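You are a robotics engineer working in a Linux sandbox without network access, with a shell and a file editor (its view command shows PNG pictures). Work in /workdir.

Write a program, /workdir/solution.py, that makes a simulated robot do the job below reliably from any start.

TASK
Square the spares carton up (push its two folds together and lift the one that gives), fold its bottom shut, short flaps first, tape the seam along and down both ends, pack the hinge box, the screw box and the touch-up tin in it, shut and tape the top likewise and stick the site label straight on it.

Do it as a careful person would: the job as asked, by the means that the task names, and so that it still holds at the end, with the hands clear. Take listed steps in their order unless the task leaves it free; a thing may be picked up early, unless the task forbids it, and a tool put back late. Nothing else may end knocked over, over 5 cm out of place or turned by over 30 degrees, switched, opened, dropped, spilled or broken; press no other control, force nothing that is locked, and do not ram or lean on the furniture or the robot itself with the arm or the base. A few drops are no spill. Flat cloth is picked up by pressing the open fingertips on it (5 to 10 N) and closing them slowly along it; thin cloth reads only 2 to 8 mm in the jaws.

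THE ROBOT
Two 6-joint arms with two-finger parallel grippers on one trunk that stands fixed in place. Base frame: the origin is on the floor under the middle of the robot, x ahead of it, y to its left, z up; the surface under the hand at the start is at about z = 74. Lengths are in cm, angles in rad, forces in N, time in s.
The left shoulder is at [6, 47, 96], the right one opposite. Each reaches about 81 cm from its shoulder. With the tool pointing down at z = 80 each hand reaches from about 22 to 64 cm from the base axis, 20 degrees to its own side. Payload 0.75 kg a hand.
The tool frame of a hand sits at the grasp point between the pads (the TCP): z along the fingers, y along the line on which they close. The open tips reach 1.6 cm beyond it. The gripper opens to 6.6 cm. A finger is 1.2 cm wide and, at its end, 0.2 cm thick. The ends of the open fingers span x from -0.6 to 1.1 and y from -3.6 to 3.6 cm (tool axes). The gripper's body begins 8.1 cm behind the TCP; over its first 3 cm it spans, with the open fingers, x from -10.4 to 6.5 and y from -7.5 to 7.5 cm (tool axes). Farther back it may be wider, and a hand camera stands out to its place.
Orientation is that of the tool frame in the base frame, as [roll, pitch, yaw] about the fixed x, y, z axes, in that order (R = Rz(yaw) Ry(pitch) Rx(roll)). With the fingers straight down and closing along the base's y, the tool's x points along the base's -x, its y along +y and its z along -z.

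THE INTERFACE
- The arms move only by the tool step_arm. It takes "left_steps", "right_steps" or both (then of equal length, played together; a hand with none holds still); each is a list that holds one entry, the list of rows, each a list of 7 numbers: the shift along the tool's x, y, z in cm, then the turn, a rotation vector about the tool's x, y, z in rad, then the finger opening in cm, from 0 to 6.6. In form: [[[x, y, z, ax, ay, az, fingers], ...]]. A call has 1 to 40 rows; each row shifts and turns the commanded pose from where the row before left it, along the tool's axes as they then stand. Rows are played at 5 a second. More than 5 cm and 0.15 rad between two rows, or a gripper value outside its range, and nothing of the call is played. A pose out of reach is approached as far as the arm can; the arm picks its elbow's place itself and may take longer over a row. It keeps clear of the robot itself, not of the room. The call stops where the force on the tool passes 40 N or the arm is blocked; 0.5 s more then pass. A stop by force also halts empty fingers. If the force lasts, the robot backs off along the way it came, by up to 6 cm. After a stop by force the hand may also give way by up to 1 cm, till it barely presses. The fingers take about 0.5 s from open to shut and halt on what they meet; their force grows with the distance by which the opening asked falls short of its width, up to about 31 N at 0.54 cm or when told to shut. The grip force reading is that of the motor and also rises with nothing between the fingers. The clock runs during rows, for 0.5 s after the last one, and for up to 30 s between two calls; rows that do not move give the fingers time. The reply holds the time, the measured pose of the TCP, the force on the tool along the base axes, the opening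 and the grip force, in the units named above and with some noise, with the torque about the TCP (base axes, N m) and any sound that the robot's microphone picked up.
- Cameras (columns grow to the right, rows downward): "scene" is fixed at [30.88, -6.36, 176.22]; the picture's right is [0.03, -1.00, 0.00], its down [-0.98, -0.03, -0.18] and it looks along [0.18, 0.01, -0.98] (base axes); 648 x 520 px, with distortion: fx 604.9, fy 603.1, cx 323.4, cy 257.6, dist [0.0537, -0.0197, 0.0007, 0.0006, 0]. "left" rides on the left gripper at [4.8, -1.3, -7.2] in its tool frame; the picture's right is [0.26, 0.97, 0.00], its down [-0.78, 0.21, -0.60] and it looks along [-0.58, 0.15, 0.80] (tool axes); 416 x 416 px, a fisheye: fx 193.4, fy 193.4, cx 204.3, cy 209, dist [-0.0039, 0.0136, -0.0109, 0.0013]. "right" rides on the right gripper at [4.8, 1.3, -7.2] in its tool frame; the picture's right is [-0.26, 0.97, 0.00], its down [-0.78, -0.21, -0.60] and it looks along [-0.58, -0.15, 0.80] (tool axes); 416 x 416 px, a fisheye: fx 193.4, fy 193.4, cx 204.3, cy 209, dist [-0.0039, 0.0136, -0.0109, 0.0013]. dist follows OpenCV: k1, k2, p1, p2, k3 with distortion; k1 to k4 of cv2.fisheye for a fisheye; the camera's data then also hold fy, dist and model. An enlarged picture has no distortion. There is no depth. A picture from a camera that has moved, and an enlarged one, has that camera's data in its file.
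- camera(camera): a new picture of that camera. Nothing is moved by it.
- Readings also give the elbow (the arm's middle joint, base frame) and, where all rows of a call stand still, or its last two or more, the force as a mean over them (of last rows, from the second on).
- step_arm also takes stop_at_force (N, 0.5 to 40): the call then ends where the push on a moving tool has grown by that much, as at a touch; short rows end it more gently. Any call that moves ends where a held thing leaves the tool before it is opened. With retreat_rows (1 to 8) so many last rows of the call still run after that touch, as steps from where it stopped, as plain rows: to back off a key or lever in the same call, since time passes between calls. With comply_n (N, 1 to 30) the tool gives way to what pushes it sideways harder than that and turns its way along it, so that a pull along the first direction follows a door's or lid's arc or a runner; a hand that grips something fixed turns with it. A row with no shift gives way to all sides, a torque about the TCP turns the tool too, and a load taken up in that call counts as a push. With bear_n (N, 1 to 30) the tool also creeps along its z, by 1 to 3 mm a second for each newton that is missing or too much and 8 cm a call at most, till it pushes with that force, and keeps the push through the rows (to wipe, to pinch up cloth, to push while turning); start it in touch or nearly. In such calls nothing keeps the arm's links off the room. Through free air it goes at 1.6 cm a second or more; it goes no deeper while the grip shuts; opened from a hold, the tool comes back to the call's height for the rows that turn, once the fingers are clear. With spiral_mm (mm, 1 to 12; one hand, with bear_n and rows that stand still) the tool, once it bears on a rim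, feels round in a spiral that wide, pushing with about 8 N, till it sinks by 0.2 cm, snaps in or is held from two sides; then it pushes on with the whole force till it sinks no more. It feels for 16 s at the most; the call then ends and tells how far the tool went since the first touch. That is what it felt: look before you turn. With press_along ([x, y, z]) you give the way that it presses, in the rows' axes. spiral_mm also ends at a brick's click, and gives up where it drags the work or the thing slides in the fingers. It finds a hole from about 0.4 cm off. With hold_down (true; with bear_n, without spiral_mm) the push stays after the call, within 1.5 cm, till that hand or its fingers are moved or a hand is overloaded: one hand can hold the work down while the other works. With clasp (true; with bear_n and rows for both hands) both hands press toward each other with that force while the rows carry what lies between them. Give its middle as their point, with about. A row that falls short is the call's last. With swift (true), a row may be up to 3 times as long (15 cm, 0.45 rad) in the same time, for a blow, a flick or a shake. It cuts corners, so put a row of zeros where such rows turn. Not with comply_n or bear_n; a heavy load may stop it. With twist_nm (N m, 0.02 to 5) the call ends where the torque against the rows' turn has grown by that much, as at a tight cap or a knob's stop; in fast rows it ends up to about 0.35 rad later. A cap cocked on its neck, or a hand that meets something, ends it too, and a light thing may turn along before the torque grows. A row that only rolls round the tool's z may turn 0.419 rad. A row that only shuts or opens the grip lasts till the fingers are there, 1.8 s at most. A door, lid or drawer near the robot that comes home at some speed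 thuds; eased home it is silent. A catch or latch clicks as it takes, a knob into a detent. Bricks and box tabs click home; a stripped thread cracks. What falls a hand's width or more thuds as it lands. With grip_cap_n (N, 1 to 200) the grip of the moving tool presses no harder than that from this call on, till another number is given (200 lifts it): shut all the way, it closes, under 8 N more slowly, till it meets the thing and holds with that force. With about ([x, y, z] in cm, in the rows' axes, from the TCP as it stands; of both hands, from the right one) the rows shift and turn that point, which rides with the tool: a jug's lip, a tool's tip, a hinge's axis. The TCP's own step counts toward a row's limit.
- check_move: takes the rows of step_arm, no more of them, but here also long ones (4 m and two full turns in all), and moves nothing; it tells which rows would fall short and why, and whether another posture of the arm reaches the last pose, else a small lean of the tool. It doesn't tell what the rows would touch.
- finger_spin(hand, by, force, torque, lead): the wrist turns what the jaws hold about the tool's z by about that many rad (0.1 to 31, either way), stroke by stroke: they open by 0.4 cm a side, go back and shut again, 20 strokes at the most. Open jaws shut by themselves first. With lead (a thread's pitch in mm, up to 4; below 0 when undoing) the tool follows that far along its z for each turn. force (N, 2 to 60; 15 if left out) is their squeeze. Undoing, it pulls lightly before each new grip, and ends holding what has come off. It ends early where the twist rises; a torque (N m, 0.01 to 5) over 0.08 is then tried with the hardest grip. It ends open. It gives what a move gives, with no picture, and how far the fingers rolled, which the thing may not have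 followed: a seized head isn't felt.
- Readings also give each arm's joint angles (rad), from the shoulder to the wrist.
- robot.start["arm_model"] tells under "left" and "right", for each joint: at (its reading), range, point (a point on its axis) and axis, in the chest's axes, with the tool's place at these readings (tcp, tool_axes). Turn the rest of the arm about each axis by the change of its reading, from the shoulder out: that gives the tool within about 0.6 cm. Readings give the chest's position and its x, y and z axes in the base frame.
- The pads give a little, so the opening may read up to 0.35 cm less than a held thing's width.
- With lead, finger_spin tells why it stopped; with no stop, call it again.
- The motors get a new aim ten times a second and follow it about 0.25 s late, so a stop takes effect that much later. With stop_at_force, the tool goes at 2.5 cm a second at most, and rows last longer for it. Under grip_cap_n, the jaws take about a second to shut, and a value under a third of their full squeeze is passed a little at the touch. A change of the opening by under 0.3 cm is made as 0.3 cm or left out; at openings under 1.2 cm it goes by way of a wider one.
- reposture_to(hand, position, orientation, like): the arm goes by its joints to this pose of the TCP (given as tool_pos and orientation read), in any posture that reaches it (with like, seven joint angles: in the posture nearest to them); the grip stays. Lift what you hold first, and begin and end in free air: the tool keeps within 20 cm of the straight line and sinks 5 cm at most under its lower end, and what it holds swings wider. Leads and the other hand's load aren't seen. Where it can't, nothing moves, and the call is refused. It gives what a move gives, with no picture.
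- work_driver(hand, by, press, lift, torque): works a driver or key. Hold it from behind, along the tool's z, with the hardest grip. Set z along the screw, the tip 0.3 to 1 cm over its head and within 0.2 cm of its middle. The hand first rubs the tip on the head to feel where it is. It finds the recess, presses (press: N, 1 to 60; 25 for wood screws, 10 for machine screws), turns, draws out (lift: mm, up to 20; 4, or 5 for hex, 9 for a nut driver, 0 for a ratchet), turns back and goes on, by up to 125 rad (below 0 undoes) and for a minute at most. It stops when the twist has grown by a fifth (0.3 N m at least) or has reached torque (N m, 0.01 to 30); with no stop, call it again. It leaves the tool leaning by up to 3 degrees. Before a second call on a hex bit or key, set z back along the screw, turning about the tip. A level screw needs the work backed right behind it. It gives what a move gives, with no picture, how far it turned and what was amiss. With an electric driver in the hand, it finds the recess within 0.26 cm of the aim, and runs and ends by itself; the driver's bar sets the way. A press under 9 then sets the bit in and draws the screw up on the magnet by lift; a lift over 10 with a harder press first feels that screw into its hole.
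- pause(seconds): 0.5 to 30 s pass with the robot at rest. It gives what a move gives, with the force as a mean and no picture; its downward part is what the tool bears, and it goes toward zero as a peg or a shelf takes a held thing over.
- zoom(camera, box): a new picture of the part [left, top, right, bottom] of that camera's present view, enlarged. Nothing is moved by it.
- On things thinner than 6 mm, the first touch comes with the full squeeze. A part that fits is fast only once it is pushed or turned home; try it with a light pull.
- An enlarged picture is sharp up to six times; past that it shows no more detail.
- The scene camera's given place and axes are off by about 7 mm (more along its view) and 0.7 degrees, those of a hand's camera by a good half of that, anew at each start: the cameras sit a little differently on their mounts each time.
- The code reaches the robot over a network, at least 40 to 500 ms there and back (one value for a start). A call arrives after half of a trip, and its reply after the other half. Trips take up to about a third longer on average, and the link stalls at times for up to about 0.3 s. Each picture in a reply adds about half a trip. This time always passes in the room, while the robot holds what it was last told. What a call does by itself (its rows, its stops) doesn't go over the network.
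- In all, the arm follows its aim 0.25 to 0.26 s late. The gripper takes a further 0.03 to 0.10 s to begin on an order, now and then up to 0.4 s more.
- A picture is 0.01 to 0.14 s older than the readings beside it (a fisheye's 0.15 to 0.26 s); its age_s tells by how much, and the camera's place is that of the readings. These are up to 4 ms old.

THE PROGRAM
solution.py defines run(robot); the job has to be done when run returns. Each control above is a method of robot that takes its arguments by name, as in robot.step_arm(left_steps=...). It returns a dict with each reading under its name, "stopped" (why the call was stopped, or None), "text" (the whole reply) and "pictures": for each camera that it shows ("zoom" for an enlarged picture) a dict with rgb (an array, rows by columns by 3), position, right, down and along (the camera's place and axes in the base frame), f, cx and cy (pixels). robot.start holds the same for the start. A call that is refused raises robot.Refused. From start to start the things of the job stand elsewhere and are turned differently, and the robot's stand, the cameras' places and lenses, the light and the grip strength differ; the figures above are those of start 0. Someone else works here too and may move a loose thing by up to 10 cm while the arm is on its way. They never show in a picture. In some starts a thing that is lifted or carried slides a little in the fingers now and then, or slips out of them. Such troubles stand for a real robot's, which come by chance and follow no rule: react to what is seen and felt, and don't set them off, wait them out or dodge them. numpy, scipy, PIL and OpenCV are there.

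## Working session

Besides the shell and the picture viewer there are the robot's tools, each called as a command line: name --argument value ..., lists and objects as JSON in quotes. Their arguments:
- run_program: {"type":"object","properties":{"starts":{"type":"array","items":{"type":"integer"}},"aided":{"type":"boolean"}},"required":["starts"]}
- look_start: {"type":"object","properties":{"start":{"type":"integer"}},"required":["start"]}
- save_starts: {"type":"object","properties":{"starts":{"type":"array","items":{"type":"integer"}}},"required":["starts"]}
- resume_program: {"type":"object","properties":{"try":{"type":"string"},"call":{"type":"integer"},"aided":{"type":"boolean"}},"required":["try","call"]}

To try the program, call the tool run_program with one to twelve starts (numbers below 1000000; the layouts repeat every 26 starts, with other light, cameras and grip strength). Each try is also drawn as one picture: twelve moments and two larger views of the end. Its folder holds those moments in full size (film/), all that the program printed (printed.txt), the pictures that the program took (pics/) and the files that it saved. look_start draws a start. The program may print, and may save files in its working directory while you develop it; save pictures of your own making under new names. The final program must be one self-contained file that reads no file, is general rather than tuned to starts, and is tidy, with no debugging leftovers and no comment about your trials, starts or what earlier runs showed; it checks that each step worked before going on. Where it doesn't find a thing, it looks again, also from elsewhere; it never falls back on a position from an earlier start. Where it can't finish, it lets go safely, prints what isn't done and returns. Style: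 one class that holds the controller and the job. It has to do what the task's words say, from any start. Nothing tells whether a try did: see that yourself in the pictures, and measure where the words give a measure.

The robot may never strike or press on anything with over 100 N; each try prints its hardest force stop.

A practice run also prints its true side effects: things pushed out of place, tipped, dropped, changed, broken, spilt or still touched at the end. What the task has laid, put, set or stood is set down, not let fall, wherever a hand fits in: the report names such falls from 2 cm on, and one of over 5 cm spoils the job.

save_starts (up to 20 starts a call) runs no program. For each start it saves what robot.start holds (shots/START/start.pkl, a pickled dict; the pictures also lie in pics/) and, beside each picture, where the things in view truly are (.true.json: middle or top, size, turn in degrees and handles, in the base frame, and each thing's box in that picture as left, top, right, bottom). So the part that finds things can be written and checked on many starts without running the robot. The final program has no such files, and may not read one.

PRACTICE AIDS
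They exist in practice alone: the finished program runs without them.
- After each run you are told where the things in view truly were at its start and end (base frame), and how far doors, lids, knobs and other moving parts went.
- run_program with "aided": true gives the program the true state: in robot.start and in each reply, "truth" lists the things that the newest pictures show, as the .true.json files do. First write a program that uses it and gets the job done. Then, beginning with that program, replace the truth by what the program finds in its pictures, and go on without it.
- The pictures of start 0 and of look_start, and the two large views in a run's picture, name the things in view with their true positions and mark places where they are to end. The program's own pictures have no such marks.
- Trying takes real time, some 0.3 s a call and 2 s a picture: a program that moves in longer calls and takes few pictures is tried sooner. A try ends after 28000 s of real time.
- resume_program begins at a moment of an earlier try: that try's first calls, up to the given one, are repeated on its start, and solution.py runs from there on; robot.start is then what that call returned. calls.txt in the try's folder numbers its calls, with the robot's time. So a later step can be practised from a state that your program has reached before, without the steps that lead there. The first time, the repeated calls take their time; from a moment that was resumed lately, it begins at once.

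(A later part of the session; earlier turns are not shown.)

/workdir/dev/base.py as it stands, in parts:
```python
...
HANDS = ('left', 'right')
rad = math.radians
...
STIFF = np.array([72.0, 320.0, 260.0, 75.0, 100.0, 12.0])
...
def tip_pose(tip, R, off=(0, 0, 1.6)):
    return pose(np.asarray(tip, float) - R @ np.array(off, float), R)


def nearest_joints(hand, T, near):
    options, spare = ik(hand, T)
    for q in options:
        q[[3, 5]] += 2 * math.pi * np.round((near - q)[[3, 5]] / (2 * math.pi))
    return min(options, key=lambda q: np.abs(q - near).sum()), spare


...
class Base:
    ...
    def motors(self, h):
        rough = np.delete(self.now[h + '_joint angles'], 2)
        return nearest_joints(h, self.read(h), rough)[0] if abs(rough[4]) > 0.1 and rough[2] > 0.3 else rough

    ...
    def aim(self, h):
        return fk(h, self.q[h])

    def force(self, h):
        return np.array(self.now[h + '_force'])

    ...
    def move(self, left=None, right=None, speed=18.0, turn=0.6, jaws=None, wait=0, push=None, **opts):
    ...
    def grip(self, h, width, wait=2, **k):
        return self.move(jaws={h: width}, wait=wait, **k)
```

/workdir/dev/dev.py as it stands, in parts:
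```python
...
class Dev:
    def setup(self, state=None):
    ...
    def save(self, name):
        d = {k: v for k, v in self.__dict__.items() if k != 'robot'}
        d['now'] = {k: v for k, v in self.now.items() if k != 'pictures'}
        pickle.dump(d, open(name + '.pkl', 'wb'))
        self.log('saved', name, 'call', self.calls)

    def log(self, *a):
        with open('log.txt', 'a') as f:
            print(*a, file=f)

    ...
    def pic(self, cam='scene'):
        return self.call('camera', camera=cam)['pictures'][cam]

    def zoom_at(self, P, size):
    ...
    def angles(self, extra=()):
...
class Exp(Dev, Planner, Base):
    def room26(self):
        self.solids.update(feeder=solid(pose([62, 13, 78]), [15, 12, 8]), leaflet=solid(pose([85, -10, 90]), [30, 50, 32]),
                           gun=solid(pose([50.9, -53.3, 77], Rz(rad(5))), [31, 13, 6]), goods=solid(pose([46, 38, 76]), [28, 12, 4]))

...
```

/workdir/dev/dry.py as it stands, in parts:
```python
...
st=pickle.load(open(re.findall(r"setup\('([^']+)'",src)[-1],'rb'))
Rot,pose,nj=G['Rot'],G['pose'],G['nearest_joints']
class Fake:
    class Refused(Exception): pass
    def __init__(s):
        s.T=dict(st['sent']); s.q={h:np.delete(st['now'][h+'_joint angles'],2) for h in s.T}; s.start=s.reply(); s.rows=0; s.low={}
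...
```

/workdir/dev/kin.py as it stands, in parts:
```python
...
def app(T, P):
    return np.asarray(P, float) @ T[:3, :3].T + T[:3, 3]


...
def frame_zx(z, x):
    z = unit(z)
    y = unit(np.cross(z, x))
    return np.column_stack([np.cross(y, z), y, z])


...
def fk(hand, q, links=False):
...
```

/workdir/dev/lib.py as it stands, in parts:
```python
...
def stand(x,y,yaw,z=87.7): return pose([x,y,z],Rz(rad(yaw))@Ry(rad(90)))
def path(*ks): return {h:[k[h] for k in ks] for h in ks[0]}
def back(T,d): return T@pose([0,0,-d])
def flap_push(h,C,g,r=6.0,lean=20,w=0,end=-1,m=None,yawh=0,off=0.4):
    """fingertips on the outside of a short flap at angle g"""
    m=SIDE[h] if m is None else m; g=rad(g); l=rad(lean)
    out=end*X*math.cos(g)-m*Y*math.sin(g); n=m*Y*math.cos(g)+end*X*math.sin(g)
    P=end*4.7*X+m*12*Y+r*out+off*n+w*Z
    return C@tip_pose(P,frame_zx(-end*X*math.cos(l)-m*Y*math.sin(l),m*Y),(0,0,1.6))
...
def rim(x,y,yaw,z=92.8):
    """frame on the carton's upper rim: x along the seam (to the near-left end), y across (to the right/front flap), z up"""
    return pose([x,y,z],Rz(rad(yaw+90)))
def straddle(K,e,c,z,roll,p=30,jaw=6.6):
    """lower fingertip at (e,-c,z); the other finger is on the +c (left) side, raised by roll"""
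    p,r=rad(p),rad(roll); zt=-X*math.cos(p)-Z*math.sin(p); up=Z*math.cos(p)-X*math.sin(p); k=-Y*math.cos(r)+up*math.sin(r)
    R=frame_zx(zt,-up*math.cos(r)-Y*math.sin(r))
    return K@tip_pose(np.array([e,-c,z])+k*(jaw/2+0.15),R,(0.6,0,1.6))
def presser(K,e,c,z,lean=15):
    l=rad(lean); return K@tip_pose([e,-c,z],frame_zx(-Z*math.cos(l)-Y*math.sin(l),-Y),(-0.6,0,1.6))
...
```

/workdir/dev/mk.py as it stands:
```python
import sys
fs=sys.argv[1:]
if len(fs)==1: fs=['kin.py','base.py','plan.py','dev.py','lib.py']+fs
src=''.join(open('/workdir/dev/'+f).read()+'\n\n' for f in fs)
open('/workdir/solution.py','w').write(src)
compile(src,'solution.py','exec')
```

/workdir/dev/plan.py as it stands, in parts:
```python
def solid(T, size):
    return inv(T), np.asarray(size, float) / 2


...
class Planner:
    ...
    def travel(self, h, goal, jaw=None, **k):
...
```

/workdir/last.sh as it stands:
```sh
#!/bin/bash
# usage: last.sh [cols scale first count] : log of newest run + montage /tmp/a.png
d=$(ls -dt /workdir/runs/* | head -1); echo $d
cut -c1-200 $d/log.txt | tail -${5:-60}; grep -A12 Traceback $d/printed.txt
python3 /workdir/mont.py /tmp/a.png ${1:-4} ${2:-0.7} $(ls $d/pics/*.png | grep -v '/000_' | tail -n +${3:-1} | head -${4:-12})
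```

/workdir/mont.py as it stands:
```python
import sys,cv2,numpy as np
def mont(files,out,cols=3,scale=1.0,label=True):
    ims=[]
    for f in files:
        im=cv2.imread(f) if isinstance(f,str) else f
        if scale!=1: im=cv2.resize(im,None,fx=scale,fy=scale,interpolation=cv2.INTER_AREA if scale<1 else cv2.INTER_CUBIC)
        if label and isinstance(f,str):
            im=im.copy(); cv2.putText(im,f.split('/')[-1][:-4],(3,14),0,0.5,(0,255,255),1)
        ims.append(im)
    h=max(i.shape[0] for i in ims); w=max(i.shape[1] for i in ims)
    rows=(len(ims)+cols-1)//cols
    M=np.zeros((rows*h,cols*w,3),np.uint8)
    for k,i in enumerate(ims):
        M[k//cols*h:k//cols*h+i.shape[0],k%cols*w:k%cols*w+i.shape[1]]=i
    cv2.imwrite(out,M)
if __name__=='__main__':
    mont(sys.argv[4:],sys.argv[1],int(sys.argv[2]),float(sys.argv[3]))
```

```bash
cd /workdir/dev
cat > e24.py <<'E'
def run(robot):
    b=Exp(robot).setup('/workdir/runs/031_start26/s11.pkl')
    def look(tag,cam='scene'): b.st(tag); b.pic(cam); b.angles()
    K=rim(41.3,-11.4,70)
    b.room26(); b.solids['carton']=solid(K@pose([0,0,-5]),[25.6,18.6,27.6])
    b.travel('right',presser(K,-8.9,-2.5,9.5),6.4)
    b.travel('left',straddle(K,17,5.5,5,40),6.6)
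    look('ready')
    b.move(right=presser(K,-8.9,-2.5,-0.1),speed=6,wait=1)
    b.move(push={'right':-6*Z}); look('pressed')
    b.move(left=[straddle(K,7.3,5.5,3,40),straddle(K,7.3,5.5,-0.4,40)],speed=6); look('shorts')
    b.save('s12')
    def over(g):
        g=rad(g); r=min(5.5,3.8/max(0.01,math.cos(g))); cu=8.5-r*math.sin(g)+0.4*math.cos(g); zu=r*math.cos(g)+0.4*math.sin(g)
        roll=math.asin((zu+0.2)/6.9/math.cos(rad(30)))
        return straddle(K,7.3,cu-6.9*math.cos(roll),-0.2,math.degrees(roll))
    b.move(left=[over(g) for g in (0,15,30,45)],speed=5); look('45')
    b.move(left=[over(g) for g in (60,75,90)],speed=5); look('90')
    b.save('s13')
E
python3 mk.py e24.py; python3 dry.py; cat /tmp/dry/log.txt | cut -c1-150 | grep -v '^  *$' | tail -20
```

```text
dry ok, least spare/limit/j5 {'right': array([4.91, 0.41, 1.17]), 'left': array([6.92, 0.53, 0.74])}
  NOTE 105 
  NOTE 106 
  NOTE 107 
[107] ready L p[ 27.8   1.7 100.3] e[-0.2 -0.1 -0.6] F[ 4. -9.  1.] w2.98 R p[ 49.1 -16.4 103.9] e[ 0.2  0.2 -0.1] F[-8. -5. -4.] w3.04
  NOTE 109 
  NOTE 110 
[110] pressed L p[ 27.8   1.7 100.3] e[-0.2 -0.1 -0.6] F[ 4. -9.  1.] w2.98 R p[ 48.4 -16.7  93. ] e[-0.4 -0.  -1.4] F[-8. -5. -4.] w3.04
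  NOTE 112 
[112] shorts L p[37.1 -1.4 94.9] e[ 0.1  0.1 -0.7] F[ 4. -9.  1.] w2.98 R p[ 48.4 -16.7  93. ] e[-0.4 -0.  -1.4] F[-8. -5. -4.] w3.04
saved s12 call 113
  NOTE 114 
[114] 45 L p[35.1 -7.1 95.7] e[-0.1 -0.2 -0.2] F[ 4. -9.  1.] w2.98 R p[ 48.4 -16.7  93. ] e[-0.4 -0.  -1.4] F[-8. -5. -4.] w3.04
  NOTE 116 
[116] 90 L p[33.3 -9.1 93.8] e[-0.1 -0.  -0.4] F[ 4. -9.  1.] w2.98 R p[ 48.4 -16.7  93. ] e[-0.4 -0.  -1.4] F[-8. -5. -4.] w3.04
saved s13 call 117
```

resume_program --try "031_start26" --call 104 --aided true

```text
start 26: the program ran to its end; ended at 173 s after 13 calls; force stops 0; side effects: site carton left bottom is still touched; site carton back bottom is still touched; site carton right bottom is still touched; picture: runs/035_start26/film.png
truly, at the start (base frame, cm): spares carton middle [50.0, -11.5, 74.2], turned -90.0 degrees; hinge box middle [45.9, 22.0, 75.8], turned -91.0 degrees; spares carton inside top [45.5, -11.5, 82.8], turned -90.0 degrees; screw box middle [46.3, 9.3, 75.9], turned -115.0 degrees; touch-up tin middle [33.6, 8.6, 76.0], turned -113.0 degrees; site label middle [60.5, 13.0, 81.5], turned -90.0 degrees; spares carton back bottom flap middle [40.6, -28.5, 75.2], turned to 0.0 degrees (shut 90.0, open 0.0); spares carton back wall middle [50.0, -28.5, 75.2], turned to 178.0 degrees (shut 90.0, open 0.0); spares carton front bottom flap middle [40.6, -11.5, 74.2], turned to 0.0 degrees (shut 90.0, open 0.0); spares carton left bottom flap middle [41.0, -8.0, 74.9], turned to 0.0 degrees (shut 90.0, open 0.0); spares carton left wall middle [50.0, -8.0, 74.9], turned to 2.0 degrees (shut 90.0, open 0.0); spares carton back top flap middle [59.4, -28.5, 75.2], turned to 0.0 degrees (shut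 90.0, open 0.0); spares carton front top flap middle [59.4, -11.5, 74.2], turned to 0.0 degrees (shut 90.0, open 0.0); spares carton left top flap middle [59.0, -8.0, 74.9], turned to 0.0 degrees (shut 90.0, open 0.0); label feeder middle [63.1, 13.0, 77.7], turned -90.0 degrees; red tape gun middle [50.9, -53.3, 76.9], turned 5.0 degrees
truly, at the end (base frame, cm): spares carton middle [39.7, -23.6, 87.6], turned -6.0 degrees; hinge box middle [53.9, 36.2, 75.8], turned -90.0 degrees; spares carton inside top [40.6, -14.9, 92.1], turned -6.0 degrees; screw box middle [43.2, 39.1, 75.9], turned -115.0 degrees; touch-up tin middle [35.2, 39.1, 76.0], turned -115.0 degrees; site label middle [60.5, 13.0, 81.5], turned -90.0 degrees; spares carton right bottom flap middle [48.8, -15.7, 92.3], turned to 90.7 degrees (shut 90.0, open 0.0); spares carton left bottom flap middle [33.1, -14.3, 92.3], turned to 89.9 degrees (shut 90.0, open 0.0); spares carton right wall middle [53.1, -16.3, 87.6], turned to 87.7 degrees (shut 90.0, open 0.0); spares carton back bottom flap middle [42.2, -6.6, 97.0], turned to 2.6 degrees (shut 90.0, open 0.0); spares carton back wall middle [42.2, -6.4, 87.6], turned to 92.3 degrees (shut 90.0, open 0.0); spares carton left wall middle [28.8, -13.6, 87.6], turned to 87.7 degrees (shut 90.0, open 0.0); spares carton front bottom flap middle [39.7, -23.5, 97.0], turned to 0.2 degrees (shut 90.0, open 0.0); spares carton left top flap middle [29.3, -13.7, 78.7], turned to 5.9 degrees (shut 90.0, open 0.0); spares carton back top flap middle [42.2, -6.3, 78.3], turned to -1.0 degrees (shut 90.0, open 0.0); spares carton front top flap middle [39.7, -23.4, 78.3], turned to 2.0 degrees (shut 90.0, open 0.0)
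truly, parts that move: spares carton back bottom flap turns from 90 (shut) to 0 (open) degrees: 0 at the start, -1.5 to 10.6 on the way, 2.6 at the end; spares carton back wall turns from 90 (shut) to 0 (open) degrees: 178 at the start, 45 to 178 on the way, 92.3 at the end; spares carton front bottom flap turns from 90 (shut) to 0 (open) degrees: 0 at the start, -0.7 to 1.3 on the way, 0.2 at the end; spares carton left bottom flap turns from 90 (shut) to 0 (open) degrees: 0 at the start, -20.1 to 135.8 on the way, 89.9 at the end; spares carton left wall turns from 90 (shut) to 0 (open) degrees: 2 at the start, 2 to 135 on the way, 87.7 at the end; spares carton back top flap turns from 90 (shut) to 0 (open) degrees: 0 at the start, -13.6 to 1.9 on the way, -1 at the end; spares carton front top flap turns from 90 (shut) to 0 (open) degrees: 0 at the start, -0.1 to 2.1 on the way, 2 at the end; spares carton left top flap turns from 90 (shut) to 0 (open) degrees: 0 at the start, 0 to 19.9 on the way, 5.9 at the end
```

```bash
cd /workdir; ./last.sh 3 0.8 2
```

```text
/workdir/runs/035_start26
[107] ready L p[ 27.7   1.6 100.8] e[-0.2 -0.1 -0.2] F[-0. -1.  2.] w6.58 R p[ 49.2 -16.6 103.5] e[ 0.3  0.  -0.5] F[-8. -6. -3.] w6.44
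      bbf=-0.3 fbf=0.2 lbf=70.8 rbf=71.0 btf=1.2 ftf=0.6 ltf=5.9 rtf=-0.0 bw=92.3 lw=87.7 | spares carton [38.3, -19.6, 87.6] y-20.0 t90 | inside [41.3, -11.4, 92.1] y-20.0 tNone
[110] pressed L p[ 27.7   1.7 100.7] e[-0.3 -0.1 -0.2] F[ 0. -0.  3.] w6.58 R p[ 49.1 -16.5  94. ] e[ 0.2  0.1 -0.4] F[ 5.  3. 14.] w6.42
      bbf=-0.3 fbf=0.2 lbf=70.7 rbf=90.3 btf=1.9 ftf=-0.0 ltf=5.9 bw=92.3 lw=87.7 | spares carton [38.4, -19.5, 87.7] y-20.0 t90 | inside [41.4, -11.3, 92.1] y-20.0 tNone
[112] shorts L p[37.1 -1.5 95.6] e[0.  0.1 0.1] F[ 0. -1.  4.] w6.56 R p[ 49.1 -16.5  94. ] e[ 0.2  0.1 -0.4] F[ 4.  3. 13.] w6.42
      bbf=-0.3 fbf=0.2 lbf=95.9 rbf=90.2 btf=1.9 ftf=-0.1 ltf=5.9 bw=92.3 lw=87.7 | spares carton [38.4, -19.5, 87.6] y-20.0 t90 | inside [41.3, -11.3, 92.1] y-20.0 tNone
saved s12 call 113
[114] 45 L p[36.1 -6.  95.7] e[ 0.9  0.9 -0.2] F[-3. 15.  3.] w6.6 R p[ 49.5 -17.3  94. ] e[ 0.6 -0.7 -0.4] F[ 0. -3. 12.] w6.46
      bbf=10.6 fbf=0.2 lbf=95.4 rbf=90.7 btf=-1.0 ftf=2.1 ltf=5.9 bw=92.3 lw=87.7 | spares carton [39.1, -21.8, 87.7] y-13.0 t90 | inside [41.2, -13.4, 92.2] y-13.0 tNone
[116] 90 L p[34.6 -8.4 94.5] e[1.2 0.7 0.3] F[1. 6. 4.] w6.6 R p[ 49.5 -17.3  94. ] e[ 0.7 -0.7 -0.4] F[ 0. -2. 12.] w6.46
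      bbf=2.6 fbf=0.2 lbf=89.9 rbf=90.7 btf=-1.0 ftf=2.0 ltf=5.9 bw=92.3 lw=87.7 | spares carton [39.7, -23.6, 87.6] y-6.0 t90 | inside [40.6, -14.9, 92.1] y-6.0 tNone
saved s13 call 117
```

View /tmp/a.png

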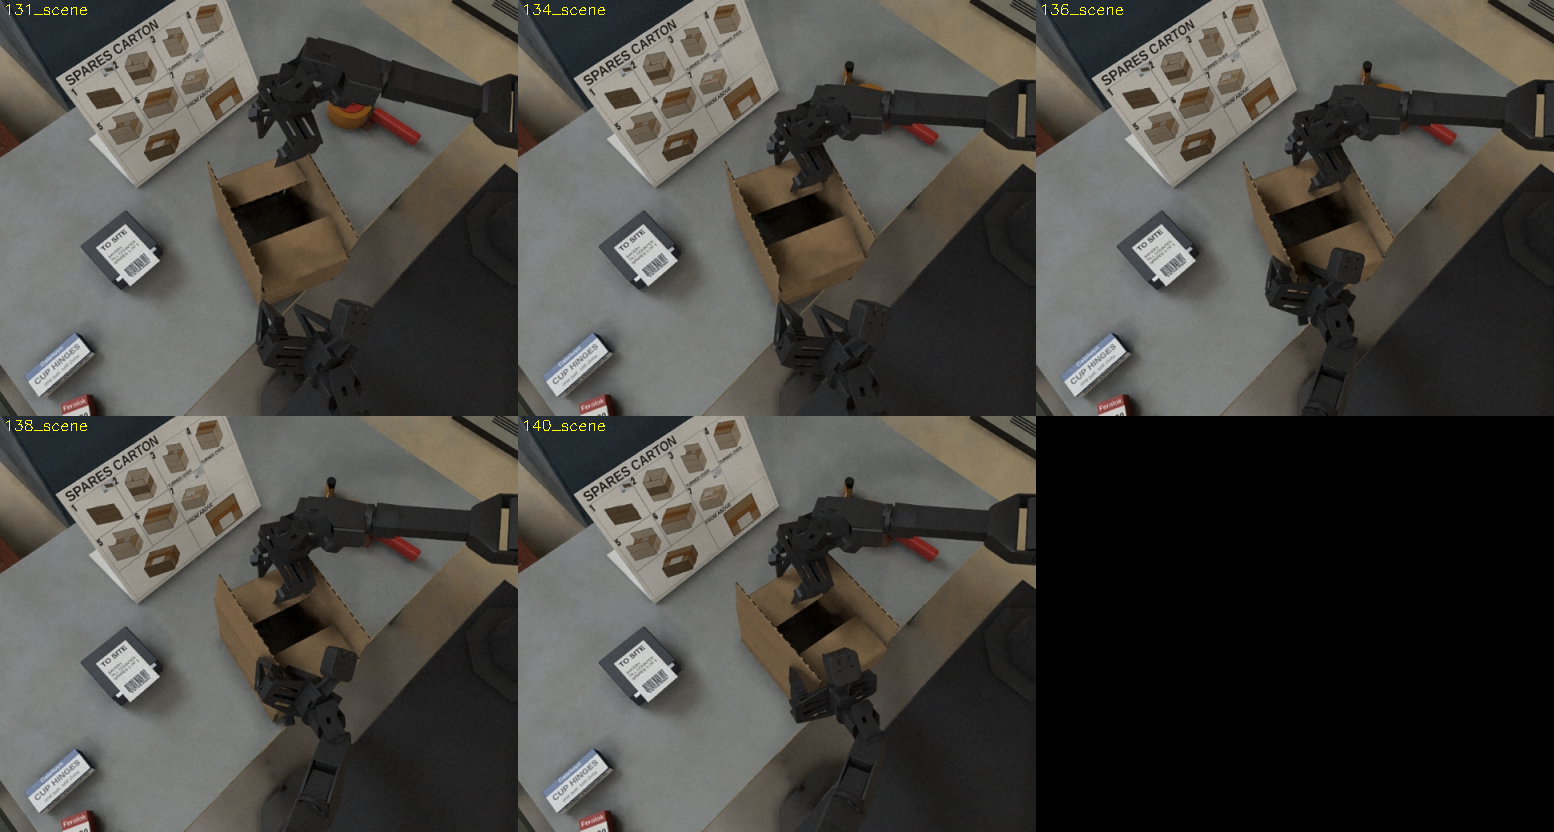

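```bash
cd /workdir/dev
cat > e25.py <<'E'
def run(robot):
    b=Exp(robot).setup('/workdir/runs/035_start26/s12.pkl')
    def look(tag): b.st(tag); b.zoom_at([38,-4,96],26); b.angles(); b.pic('left'); b.pic('right')
    K=rim(41.3,-11.4,70)
    def over(g):
        g=rad(g); r=min(5.5,3.8/max(0.01,math.cos(g))); cu=8.5-r*math.sin(g)+0.4*math.cos(g); zu=r*math.cos(g)+0.4*math.sin(g)
        roll=math.asin((zu+0.2)/6.9/math.cos(rad(30)))
        return straddle(K,7.3,cu-6.9*math.cos(roll),-0.2,math.degrees(roll))
    look('start')
    for g in (0,15,30):
        b.move(left=over(g),speed=4); look(str(g))
E
python3 mk.py e25.py
```

```text
(no output)
```

resume_program --try "035_start26" --call 113 --aided true

```text
start 26: the program ran to its end; ended at 173 s after 15 calls; force stops 0; side effects: site carton left bottom is still touched; site carton back bottom is still touched; site carton right bottom is still touched; picture: runs/036_start26/film.png
truly, at the start (base frame, cm): spares carton middle [50.0, -11.5, 74.2], turned -90.0 degrees; hinge box middle [45.9, 22.0, 75.8], turned -91.0 degrees; spares carton inside top [45.5, -11.5, 82.8], turned -90.0 degrees; screw box middle [46.3, 9.3, 75.9], turned -115.0 degrees; touch-up tin middle [33.6, 8.6, 76.0], turned -113.0 degrees; site label middle [60.5, 13.0, 81.5], turned -90.0 degrees; spares carton back bottom flap middle [40.6, -28.5, 75.2], turned to 0.0 degrees (shut 90.0, open 0.0); spares carton back wall middle [50.0, -28.5, 75.2], turned to 178.0 degrees (shut 90.0, open 0.0); spares carton front bottom flap middle [40.6, -11.5, 74.2], turned to 0.0 degrees (shut 90.0, open 0.0); spares carton left bottom flap middle [41.0, -8.0, 74.9], turned to 0.0 degrees (shut 90.0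, open 0.0); spares carton left wall middle [50.0, -8.0, 74.9], turned to 2.0 degrees (shut 90.0, open 0.0); spares carton back top flap middle [59.4, -28.5, 75.2], turned to 0.0 degrees (shut 90.0, open 0.0); spares carton front top flap middle [59.4, -11.5, 74.2], turned to 0.0 degrees (shut 90.0, open 0.0); spares carton left top flap middle [59.0, -8.0, 74.9], turned to 0.0 degrees (shut 90.0, open 0.0); label feeder middle [63.1, 13.0, 77.7], turned -90.0 degrees; red tape gun middle [50.9, -53.3, 76.9], turned 5.0 degrees
truly, at the end (base frame, cm): spares carton middle [38.6, -20.2, 87.7], turned -19.0 degrees; hinge box middle [53.9, 36.2, 75.8], turned -90.0 degrees; spares carton inside top [41.4, -12.0, 92.2], turned -19.0 degrees; screw box middle [43.2, 39.1, 75.9], turned -115.0 degrees; site label middle [60.5, 13.0, 81.5], turned -90.0 degrees; spares carton right bottom flap middle [49.3, -14.5, 92.3], turned to 90.5 degrees (shut 90.0, open 0.0); spares carton left bottom flap middle [34.2, -9.7, 92.1], turned to 95.5 degrees (shut 90.0, open 0.0); spares carton back bottom flap middle [44.6, -4.8, 97.0], turned to 12.1 degrees (shut 90.0, open 0.0); spares carton right wall middle [53.3, -16.0, 87.6], turned to 87.7 degrees (shut 90.0, open 0.0); spares carton back wall middle [44.8, -3.9, 87.7], turned to 92.3 degrees (shut 90.0, open 0.0); spares carton left wall middle [30.2, -8.1, 87.9], turned to 87.7 degrees (shut 90.0, open 0.0); spares carton front bottom flap middle [38.7, -20.2, 97.1], turned to 0.2 degrees (shut 90.0, open 0.0); spares carton left top flap middle [30.5, -8.2, 78.9], turned to 5.9 degrees (shut 90.0, open 0.0); spares carton back top flap middle [44.8, -3.9, 78.4], turned to -0.3 degrees (shut 90.0, open 0.0); spares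 carton front top flap middle [38.6, -20.0, 78.4], turned to 1.9 degrees (shut 90.0, open 0.0); label feeder middle [63.1, 13.0, 77.7], turned -90.0 degrees
truly, parts that move: spares carton back bottom flap turns from 90 (shut) to 0 (open) degrees: 0 at the start, -0.3 to 12.1 on the way, 12.1 at the end; spares carton back wall turns from 90 (shut) to 0 (open) degrees: 178 at the start, 92.3 to 178 on the way, 92.3 at the end; spares carton front bottom flap turns from 90 (shut) to 0 (open) degrees: 0 at the start, 0 to 0.2 on the way, 0.2 at the end; spares carton left bottom flap turns from 90 (shut) to 0 (open) degrees: 0 at the start, 0 to 96.1 on the way, 95.5 at the end; spares carton left wall turns from 90 (shut) to 0 (open) degrees: 2 at the start, 2 to 87.7 on the way, 87.7 at the end; spares carton back top flap turns from 90 (shut) to 0 (open) degrees: 0 at the start, -0.3 to 1.9 on the way, -0.3 at the end; spares carton front top flap turns from 90 (shut) to 0 (open) degrees: 0 at the start, -0.1 to 1.9 on the way, 1.9 at the end; spares carton left top flap turns from 90 (shut) to 0 (open) degrees: 0 at the start, 0 to 5.9 on the way, 5.9 at the end
```

```bash
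cd /workdir; ./last.sh 3 0.85 1
```

```text
/workdir/runs/036_start26
[113] start L p[37.1 -1.5 95.6] e[0.  0.1 0.1] F[ 0. -1.  4.] w6.56 R p[ 49.1 -16.5  94. ] e[ 0.2  0.1 -0.4] F[ 4.  3. 13.] w6.42
      bbf=-0.3 fbf=0.2 lbf=96.1 rbf=90.2 btf=1.9 ftf=-0.1 ltf=5.9 rtf=-0.0 bw=92.3 lw=87.7 rw=87.7 | spares carton [38.4, -19.5, 87.6] y-20.0 t90 | inside [41.3, -11.3, 92.1] y-20.0 tNone
[117] 0 L p[36.9 -2.8 95.6] e[ 0.4  0.5 -0.2] F[-1. 10.  2.] w6.58 R p[ 49.1 -16.5  94. ] e[ 0.2  0.1 -0.4] F[ 3.  2. 14.] w6.42
      bbf=5.1 fbf=0.2 lbf=95.6 rbf=90.3 btf=1.7 ftf=0.1 ltf=5.9 rtf=-0.0 bw=92.3 lw=87.7 rw=87.7 | spares carton [38.4, -19.5, 87.7] y-20.0 t90 | inside [41.3, -11.4, 92.1] y-20.0 tNone
[121] 15 L p[36.8 -3.7 95.7] e[ 0.7  0.6 -0.1] F[-2. 11.  1.] w6.59 R p[ 49.1 -16.7  94. ] e[ 0.3 -0.1 -0.4] F[ 2.  0. 14.] w6.42
      bbf=9.6 fbf=0.2 lbf=95.5 rbf=90.3 btf=1.0 ftf=0.7 ltf=5.9 rtf=-0.0 bw=92.3 lw=87.7 rw=87.7 | spares carton [38.5, -19.7, 87.7] y-20.0 t90 | inside [41.4, -11.6, 92.2] y-20.0 tNone
[125] 30 L p[36.8 -4.4 95.7] e[ 1.   0.9 -0.1] F[-2. 13.  4.] w6.6 R p[ 49.3 -16.9  93.9] e[ 0.4 -0.3 -0.5] F[ 2. -1. 14.] w6.42
      bbf=12.1 fbf=0.2 lbf=95.5 rbf=90.5 btf=-0.3 ftf=1.8 ltf=5.9 bw=92.3 lw=87.7 rw=87.7 | spares carton [38.6, -20.1, 87.7] y-19.0 t90 | inside [41.4, -12.0, 92.2] y-19.0 tNone
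```

View /tmp/a.png

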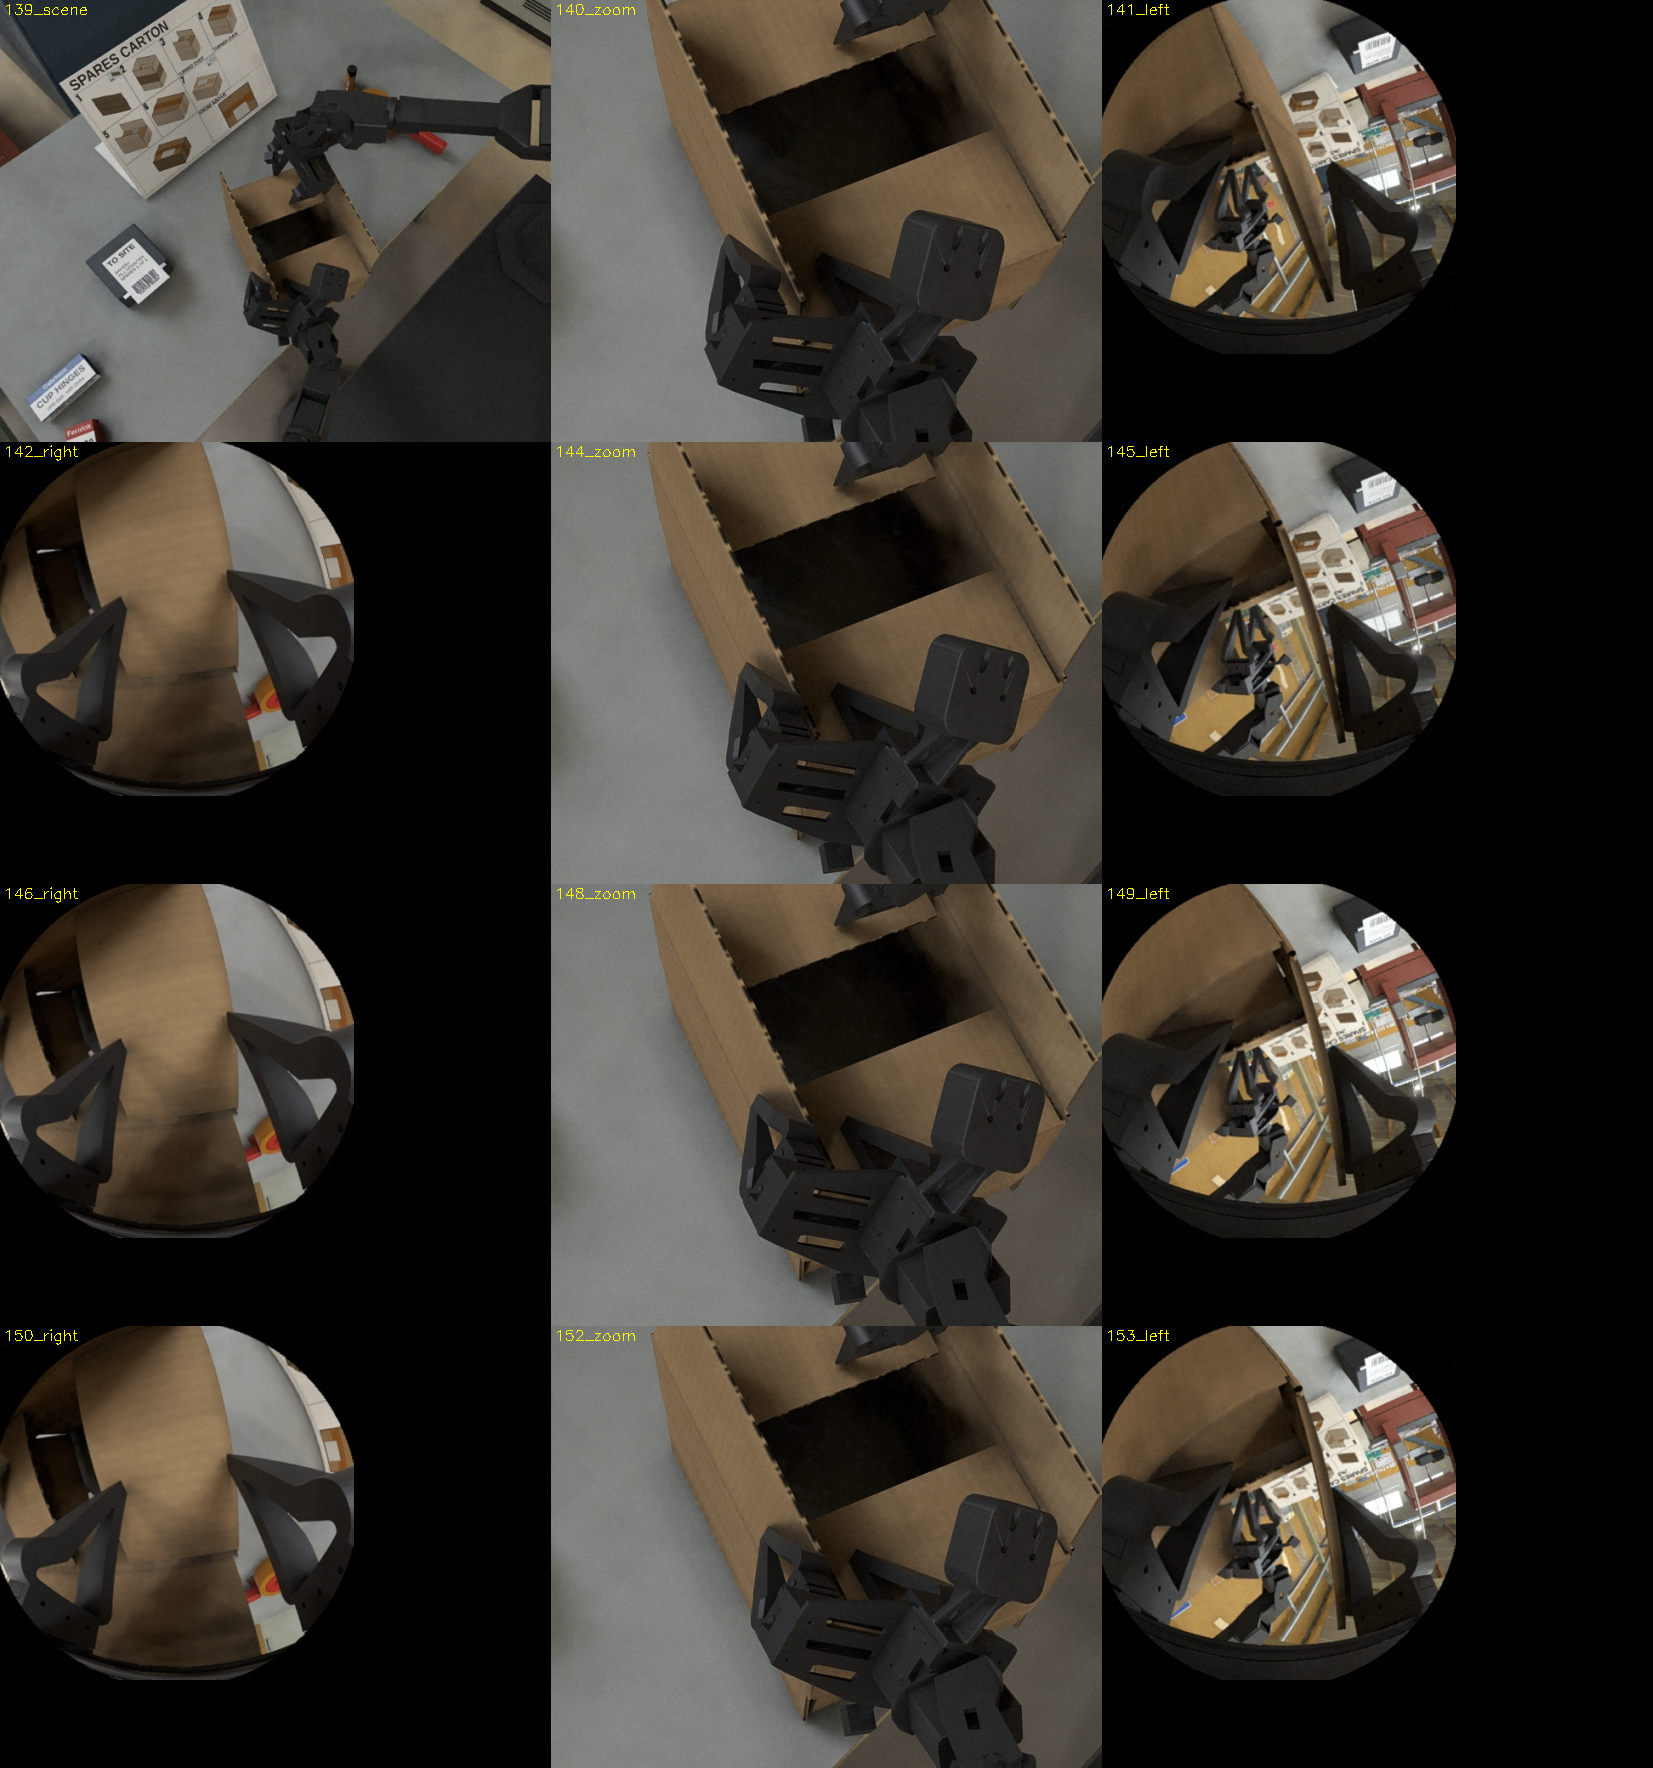

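```bash
cd /workdir/dev
cat > e26.py <<'E'
def run(robot):
    b=Exp(robot).setup('/workdir/runs/029_start26/s9.pkl')
    K=rim(42.15,-11.7,71); C=stand(42.15,-11.7,71)
    b.room26(); b.solids['carton']=solid(K@pose([0,0,-5]),[25.6,18.6,27.6])
    def defl(tag):
        s=tag
        for h in HANDS:
            qc,_=nearest_joints(h,b.sent[h],b.motors(h)); d=(qc-b.motors(h))*STIFF
            T=b.aim(h); tip=app(T,[0,0,1.6]); q=b.q[h]
            J=np.array([app(fk(h,q+e),[0,0,1.6])-tip for e in np.eye(6)*1e-4])*100
            s+=f" {h[0]} tau{d.round(2)} Je{(J@K[:3,0])[:1].round(2)} F{b.force(h).round(1)}"
        b.log(s)
    def look(tag): defl(tag); b.pic('scene'); b.angles()
    P=lambda g,r=6.5:{h:flap_push(h,C,g,r=r,lean=15) for h in HANDS}
    k=P(-28,7)
    b.travel('left',k['left'],3); b.travel('right',k['right'],3)
    b.move(**P(-16),speed=4); defl('free')
    for g in (0,10,20,30,45,60):
        b.move(**path(P(g-5),P(g)),speed=4); look(str(g))
    for g in (50,40,30,15):
        b.move(**P(g),speed=4); look('back'+str(g))
E
python3 mk.py e26.py; python3 dry.py; grep tight /tmp/dry/log.txt
```

```text
DRY FAIL ["b.travel('left',k['left'],3); b.travel('right',k['right'],3)"] Failed('the right hand cannot take [ 57.3 -16.9  99.9] (joints [ 0.47  1.02  0.2   0.22  2.1  -2.25], spare -6.6)')
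```

```bash
cd /workdir/dev; cat e20.py | head -14; cat > e26.py <<'E'
def run(robot):
    b=Exp(robot).setup('/workdir/runs/030_start26/s9.pkl')
    C=stand(40.1,-2.2,0)
    def defl(tag):
        s=tag
        for h in HANDS:
            qc,_=nearest_joints(h,b.sent[h],b.motors(h)); d=(qc-b.motors(h))*STIFF
            T=b.aim(h); tip=app(T,[0,0,1.6]); q=b.q[h]
            J=np.array([app(fk(h,q+e),[0,0,1.6])-tip for e in np.eye(6)*1e-4])*100
            s+=f" {h[0]} tau{d.round(2)} Jy{J[0,1]:.2f} F{b.force(h).round(1)}"
        b.log(s)
    def look(tag): defl(tag); b.zoom_at([40,-2,95],30); b.angles()
    P=lambda g,r=6.5:{h:flap_push(h,C,g,r=r) for h in HANDS}
    b.move(**P(-30),speed=4)
    b.move(**P(-16),speed=4); defl('free')
    for g in (0,10,20,30,45,60):
        b.move(**path(P(g-5),P(g)),speed=4); look(str(g))
    for g in (50,40,30,15):
        b.move(**P(g),speed=4); look('back'+str(g))
E
python3 mk.py e26.py; python3 dry.py; grep tight /tmp/dry/log.txt
```

```text
def run(robot):
    b=Exp(robot).setup('/workdir/runs/028_start26/s8.pkl')
    def look(tag,cam='scene'): b.st(tag); b.pic(cam); b.angles()
    C=stand(40.2,-2.3,-1)
    b.move(**{h:flap_grip(h,C,25,-2.5,-20,11.5) for h in HANDS})
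    P=lambda g,lean,r=6.5:{h:flap_push(h,C,g,r,lean) for h in HANDS}
    b.move(**{h:b.posture(h,P(-30,35,10)[h]) for h in HANDS},jaws={h:3 for h in HANDS})
    b.move(**P(-20,35)); look('ready')
    b.save('s9')
    b.move(**path(*[P(g,35-g/9) for g in range(0,91,15)]),speed=10); look('90')
    b.move(**path(*[P(g,25) for g in (75,60,45,30)]),speed=8); look('off')
    b.move(**path(*[P(g,25) for g in range(45,121,15)]),speed=10); look('120')
    b.move(**path(*[P(g,25) for g in (105,90,75,60)]),speed=8); look('off')
    b.move(**path(*[P(g,20) for g in range(75,141,15)]),speed=10); look('135')
dry ok, least spare/limit/j5 {'left': array([7.42, 0.72, 1.06]), 'right': array([10.14,  0.84,  1.1 ])}
```

resume_program --try "030_start26" --call 82 --aided true

```text
start 26: the program ran to its end; ended at 134 s after 22 calls; force stops 0; side effects: none; picture: runs/037_start26/film.png
truly, at the start (base frame, cm): spares carton middle [50.0, -11.5, 74.2], turned -90.0 degrees; hinge box middle [45.9, 22.0, 75.8], turned -91.0 degrees; spares carton inside top [45.5, -11.5, 82.8], turned -90.0 degrees; screw box middle [46.3, 9.3, 75.9], turned -115.0 degrees; touch-up tin middle [33.6, 8.6, 76.0], turned -113.0 degrees; site label middle [60.5, 13.0, 81.5], turned -90.0 degrees; spares carton back bottom flap middle [40.6, -28.5, 75.2], turned to 0.0 degrees (shut 90.0, open 0.0); spares carton back wall middle [50.0, -28.5, 75.2], turned to 178.0 degrees (shut 90.0, open 0.0); spares carton front bottom flap middle [40.6, -11.5, 74.2], turned to 0.0 degrees (shut 90.0, open 0.0); spares carton left bottom flap middle [41.0, -8.0, 74.9], turned to 0.0 degrees (shut 90.0, open 0.0); spares carton left wall middle [50.0, -8.0, 74.9], turned to 2.0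 degrees (shut 90.0, open 0.0); spares carton back top flap middle [59.4, -28.5, 75.2], turned to 0.0 degrees (shut 90.0, open 0.0); spares carton front top flap middle [59.4, -11.5, 74.2], turned to 0.0 degrees (shut 90.0, open 0.0); spares carton left top flap middle [59.0, -8.0, 74.9], turned to 0.0 degrees (shut 90.0, open 0.0); label feeder middle [63.1, 13.0, 77.7], turned -90.0 degrees; red tape gun middle [50.9, -53.3, 76.9], turned 5.0 degrees
truly, at the end (base frame, cm): spares carton middle [30.8, -2.2, 87.6], turned -90.0 degrees; hinge box middle [53.9, 36.2, 75.8], turned -90.0 degrees; spares carton inside top [39.5, -2.2, 92.1], turned -90.0 degrees; screw box middle [43.2, 39.1, 75.9], turned -115.0 degrees; touch-up tin middle [35.2, 39.1, 76.0], turned -115.0 degrees; site label middle [60.5, 13.0, 81.5], turned -90.0 degrees; spares carton right bottom flap middle [39.6, -12.7, 96.2], turned to 26.0 degrees (shut 90.0, open 0.0); spares carton left bottom flap middle [39.4, 7.9, 96.2], turned to 25.4 degrees (shut 90.0, open 0.0); spares carton right wall middle [39.6, -14.6, 87.6], turned to 88.3 degrees (shut 90.0, open 0.0); spares carton left wall middle [39.4, 9.8, 87.6], turned to 88.3 degrees (shut 90.0, open 0.0); spares carton back bottom flap middle [48.2, -2.6, 97.0], turned to 0.0 degrees (shut 90.0, open 0.0); spares carton front bottom flap middle [30.9, -2.2, 97.0], turned to 1.3 degrees (shut 90.0, open 0.0); spares carton back wall middle [48.2, -2.6, 87.6], turned to 91.7 degrees (shut 90.0, open 0.0); spares carton right top flap middle [39.6, -14.6, 78.7], turned to -0.0 degrees (shut 90.0, open 0.0); spares carton back top flap middle [48.2, -2.6, 78.3], turned to -0.3 degrees (shut 90.0, open 0.0); spares carton front top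 flap middle [31.0, -2.2, 78.3], turned to 2.2 degrees (shut 90.0, open 0.0)
truly, parts that move: spares carton back bottom flap turns from 90 (shut) to 0 (open) degrees: 0 at the start, 0 to 0 on the way, 0 at the end; spares carton back wall turns from 90 (shut) to 0 (open) degrees: 178 at the start, 45 to 178 on the way, 91.7 at the end; spares carton front bottom flap turns from 90 (shut) to 0 (open) degrees: 0 at the start, 0 to 1.3 on the way, 1.3 at the end; spares carton left bottom flap turns from 90 (shut) to 0 (open) degrees: 0 at the start, -20.1 to 54.7 on the way, 25.4 at the end; spares carton left wall turns from 90 (shut) to 0 (open) degrees: 2 at the start, 2 to 135 on the way, 88.3 at the end; spares carton back top flap turns from 90 (shut) to 0 (open) degrees: 0 at the start, -13.6 to 0.4 on the way, -0.3 at the end; spares carton front top flap turns from 90 (shut) to 0 (open) degrees: 0 at the start, 0 to 2.2 on the way, 2.2 at the end; spares carton left top flap turns from 90 (shut) to 0 (open) degrees: 0 at the start, 0 to 19.9 on the way, 5.9 at the end
```

```bash
cd /workdir; cut -c1-170 $(ls -dt runs/* | head -1)/log.txt | sed 's/btf.*//'
```

```text
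free l tau[ 0.06 -0.42  0.21  0.09 -0.95  0.06] Jy-0.34 F[-5.3  4.4 -1.9] r tau[ 0.45 -2.53  0.33  0.17 -1.26  0.07] Jy0.34 F[-5.3 -3.9 -2.2]
0 l tau[ 0.31 -0.33  0.53  0.19 -1.36  0.07] Jy-0.34 F[-6.3  6.7 -2.1] r tau[ 0.98 -3.6   1.36 -0.05 -1.44  0.07] Jy0.34 F[-5.7 -5.4 -2.3]
      bbf=0.0 fbf=1.3 lbf=-1.7 rbf=-1.9 
10 l tau[ 0.9  -1.2   0.88  0.5  -1.4   0.08] Jy-0.34 F[-5.1  8.1 -2.9] r tau[ 1.42 -4.69  2.96  0.23 -2.33  0.05] Jy0.34 F[-6.  -6.6 -1.7]
      bbf=0.0 fbf=1.3 lbf=4.9 rbf=5.6 
20 l tau[ 1.41 -0.87  1.21  0.74 -1.78  0.1 ] Jy-0.34 F[-5.7  9.  -1.3] r tau[ 2.11 -4.01  1.66  0.37 -2.7   0.15] Jy0.34 F[-3.6 -7.4  0.3]
      bbf=0.0 fbf=1.3 lbf=12.4 rbf=12.7 
30 l tau[ 1.64 -1.39  3.41  0.88 -2.69  0.1 ] Jy-0.34 F[-5.   9.9  0.1] r tau[ 2.18 -3.86  3.33  0.7  -3.37  0.11] Jy0.34 F[-4.6 -8.6  0.8]
      bbf=0.0 fbf=1.3 lbf=22.0 rbf=22.3 
45 l tau[ 1.69  0.68  2.03  1.16 -2.69 -0.02] Jy-0.34 F[-4.1  8.5  1. ] r tau[ 2.12 -4.74  5.05  0.63 -3.74  0.08] Jy0.34 F[-4.4 -7.7  0.9]
      bbf=0.0 fbf=1.3 lbf=36.9 rbf=39.2 
60 l tau[ 1.44  0.27  2.11  1.03 -2.42 -0.04] Jy-0.34 F[-3.6  8.3  2.2] r tau[ 1.8  -3.18  3.38  0.91 -2.15  0.07] Jy0.34 F[-0.4 -5.   3.6]
      bbf=0.0 fbf=1.3 lbf=54.7 rbf=55.7 
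back50 l tau[  0.31 -10.11   6.38   0.93  -1.83  -0.06] Jy-0.34 F[ 7.7 -5.1  1.6] r tau[  1.04 -11.53   5.45   0.49  -1.21   0.04] Jy0.34 F[6.9 4.9 1.7]
      bbf=0.0 fbf=1.3 lbf=45.4 rbf=44.8 
back40 l tau[-0.07 -9.11  3.85  0.96 -0.77 -0.06] Jy-0.34 F[ 5.9 -5.2  1.1] r tau[  0.72 -10.9    4.64   0.47  -0.74   0.03] Jy0.34 F[7.1 4.9 1.3]
      bbf=0.0 fbf=1.3 lbf=37.3 rbf=37.4 
back30 l tau[ -0.14 -11.13   6.63   0.36  -2.15  -0.03] Jy-0.34 F[ 7.2 -5.8 -0.7] r tau[  0.28 -11.3    4.85   0.36  -0.98   0.03] Jy0.34 F[6.7 5.8 0.3]
      bbf=0.0 fbf=1.3 lbf=28.3 rbf=30.2 
back15 l tau[ -0.22 -10.09   5.74   0.21  -1.9   -0.  ] Jy-0.34 F[ 6.9 -6.7 -0.1] r tau[ 0.04 -9.94  2.81  0.38 -0.57  0.06] Jy0.34 F[4.8 5.  0.1]
      bbf=0.0 fbf=1.3 lbf=25.4 rbf=26.0 
```

```bash
cd /workdir/dev
cat e22.py
cat >> lib.py <<'E'
def end_pinch(K,m,g,e=9.5,r=6.3,p=25,up=1):
    """pinch of the long flap on side m (+1 left) from the near end"""
    g,p=rad(g),rad(p); s=-m*Y; U=Z*math.cos(g)-s*math.sin(g)
    return K@pose(e*X+8.7*s+r*U,frame_zx(-X*math.cos(p)-U*math.sin(p),-up*U))
def wedge(K,c,z,lean=0,side=1):
    l=rad(lean); return K@tip_pose([0,-c,z],frame_zx(-Z*math.cos(l)-Y*math.sin(l),side*Y))
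E
cat > e27.py <<'E'
def run(robot):
    b=Exp(robot).setup('/workdir/runs/031_start26/s11.pkl')
    def look(tag,cam='scene'): b.st(tag); b.log('      grip',b.now['right_grasp_force']); b.zoom_at([42,-10,95],45); b.angles()
    K=rim(41.3,-11.4,70,92.7)
    b.room26(); b.solids['carton']=solid(K@pose([0,0,-5]),[25.6,18.6,27.6])
    b.travel('left',back(end_pinch(K,1,0),6),4)
    b.travel('right',wedge(K,-1.5,10),3.5)
    b.move(left=end_pinch(K,1,0),speed=8); b.grip('left',0,3)
    b.move(right=wedge(K,-1.5,0.3),speed=8)
    b.move(jaws={'right':6.6},wait=4,grip_cap_n=10); look('spread')
    b.save('s12')
    b.move(right=wedge(K,-1.5,-1.5),speed=3); look('half')
    b.move(right=wedge(K,-1.5,-3.0),speed=3); look('down')
    b.move(left=[end_pinch(K,1,g) for g in (10,20,30,40)],push={'left':-5*Z},speed=5); look('40')
    b.save('s13')
    b.move(jaws={'right':3},wait=2); b.move(right=wedge(K,-1.5,11),speed=10); look('out')
    b.move(left=[end_pinch(K,1,g) for g in (50,60,70)],speed=5); look('70')
    b.save('s14')
E
python3 mk.py e27.py; python3 dry.py; grep tight /tmp/dry/log.txt
```

```text
def run(robot):
    b=Exp(robot).setup('/workdir/runs/031_start26/s11.pkl')
    def look(tag,cam='scene'): b.st(tag); b.pic(cam); b.angles()
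    C=stand(41.3,-11.45,70)
    S=lambda z,w=-3.5: C@tip_pose([-5.1-z,0,w],frame_zx(X,Z))
    L=lambda g,r=6.5: long_push(C,1,g,0,r=r,lean=50)
    b.room26(); b.solids['carton']=solid(C,[27.6,25.6,18.6])
    b.travel('left',L(-25),3)
    b.travel('right',S(11),4)
    b.move(right=S(1.5)); look('in','right')
    b.grip('right',6.6,wait=4); look('spread','right')
    b.save('s12')
    for z in (0,-1,-2.5):
        b.move(right=S(z),speed=3); look(f'z{z}','right')
    b.move(left=[L(g) for g in (-10,5,20,35,50)],speed=6); look('50')
    b.save('s13')
    b.move(right=S(10,-4.5),jaws={'right':3},speed=8)
    b.move(left=[L(g) for g in (65,80,90)],speed=6); look('90')
    b.save('s14')
dry ok, least spare/limit/j5 {'left': array([6.22, 0.31, 0.8 ]), 'right': array([3.57, 0.39, 1.31])}
```

```bash
cd /workdir/dev; sed -i "s/for g in (50,60,70)\],speed=5)/for g in (50,60,70)],push={'left':-5*Z},speed=5)/" e27.py; python3 mk.py e27.py
```

```text
(no output)
```

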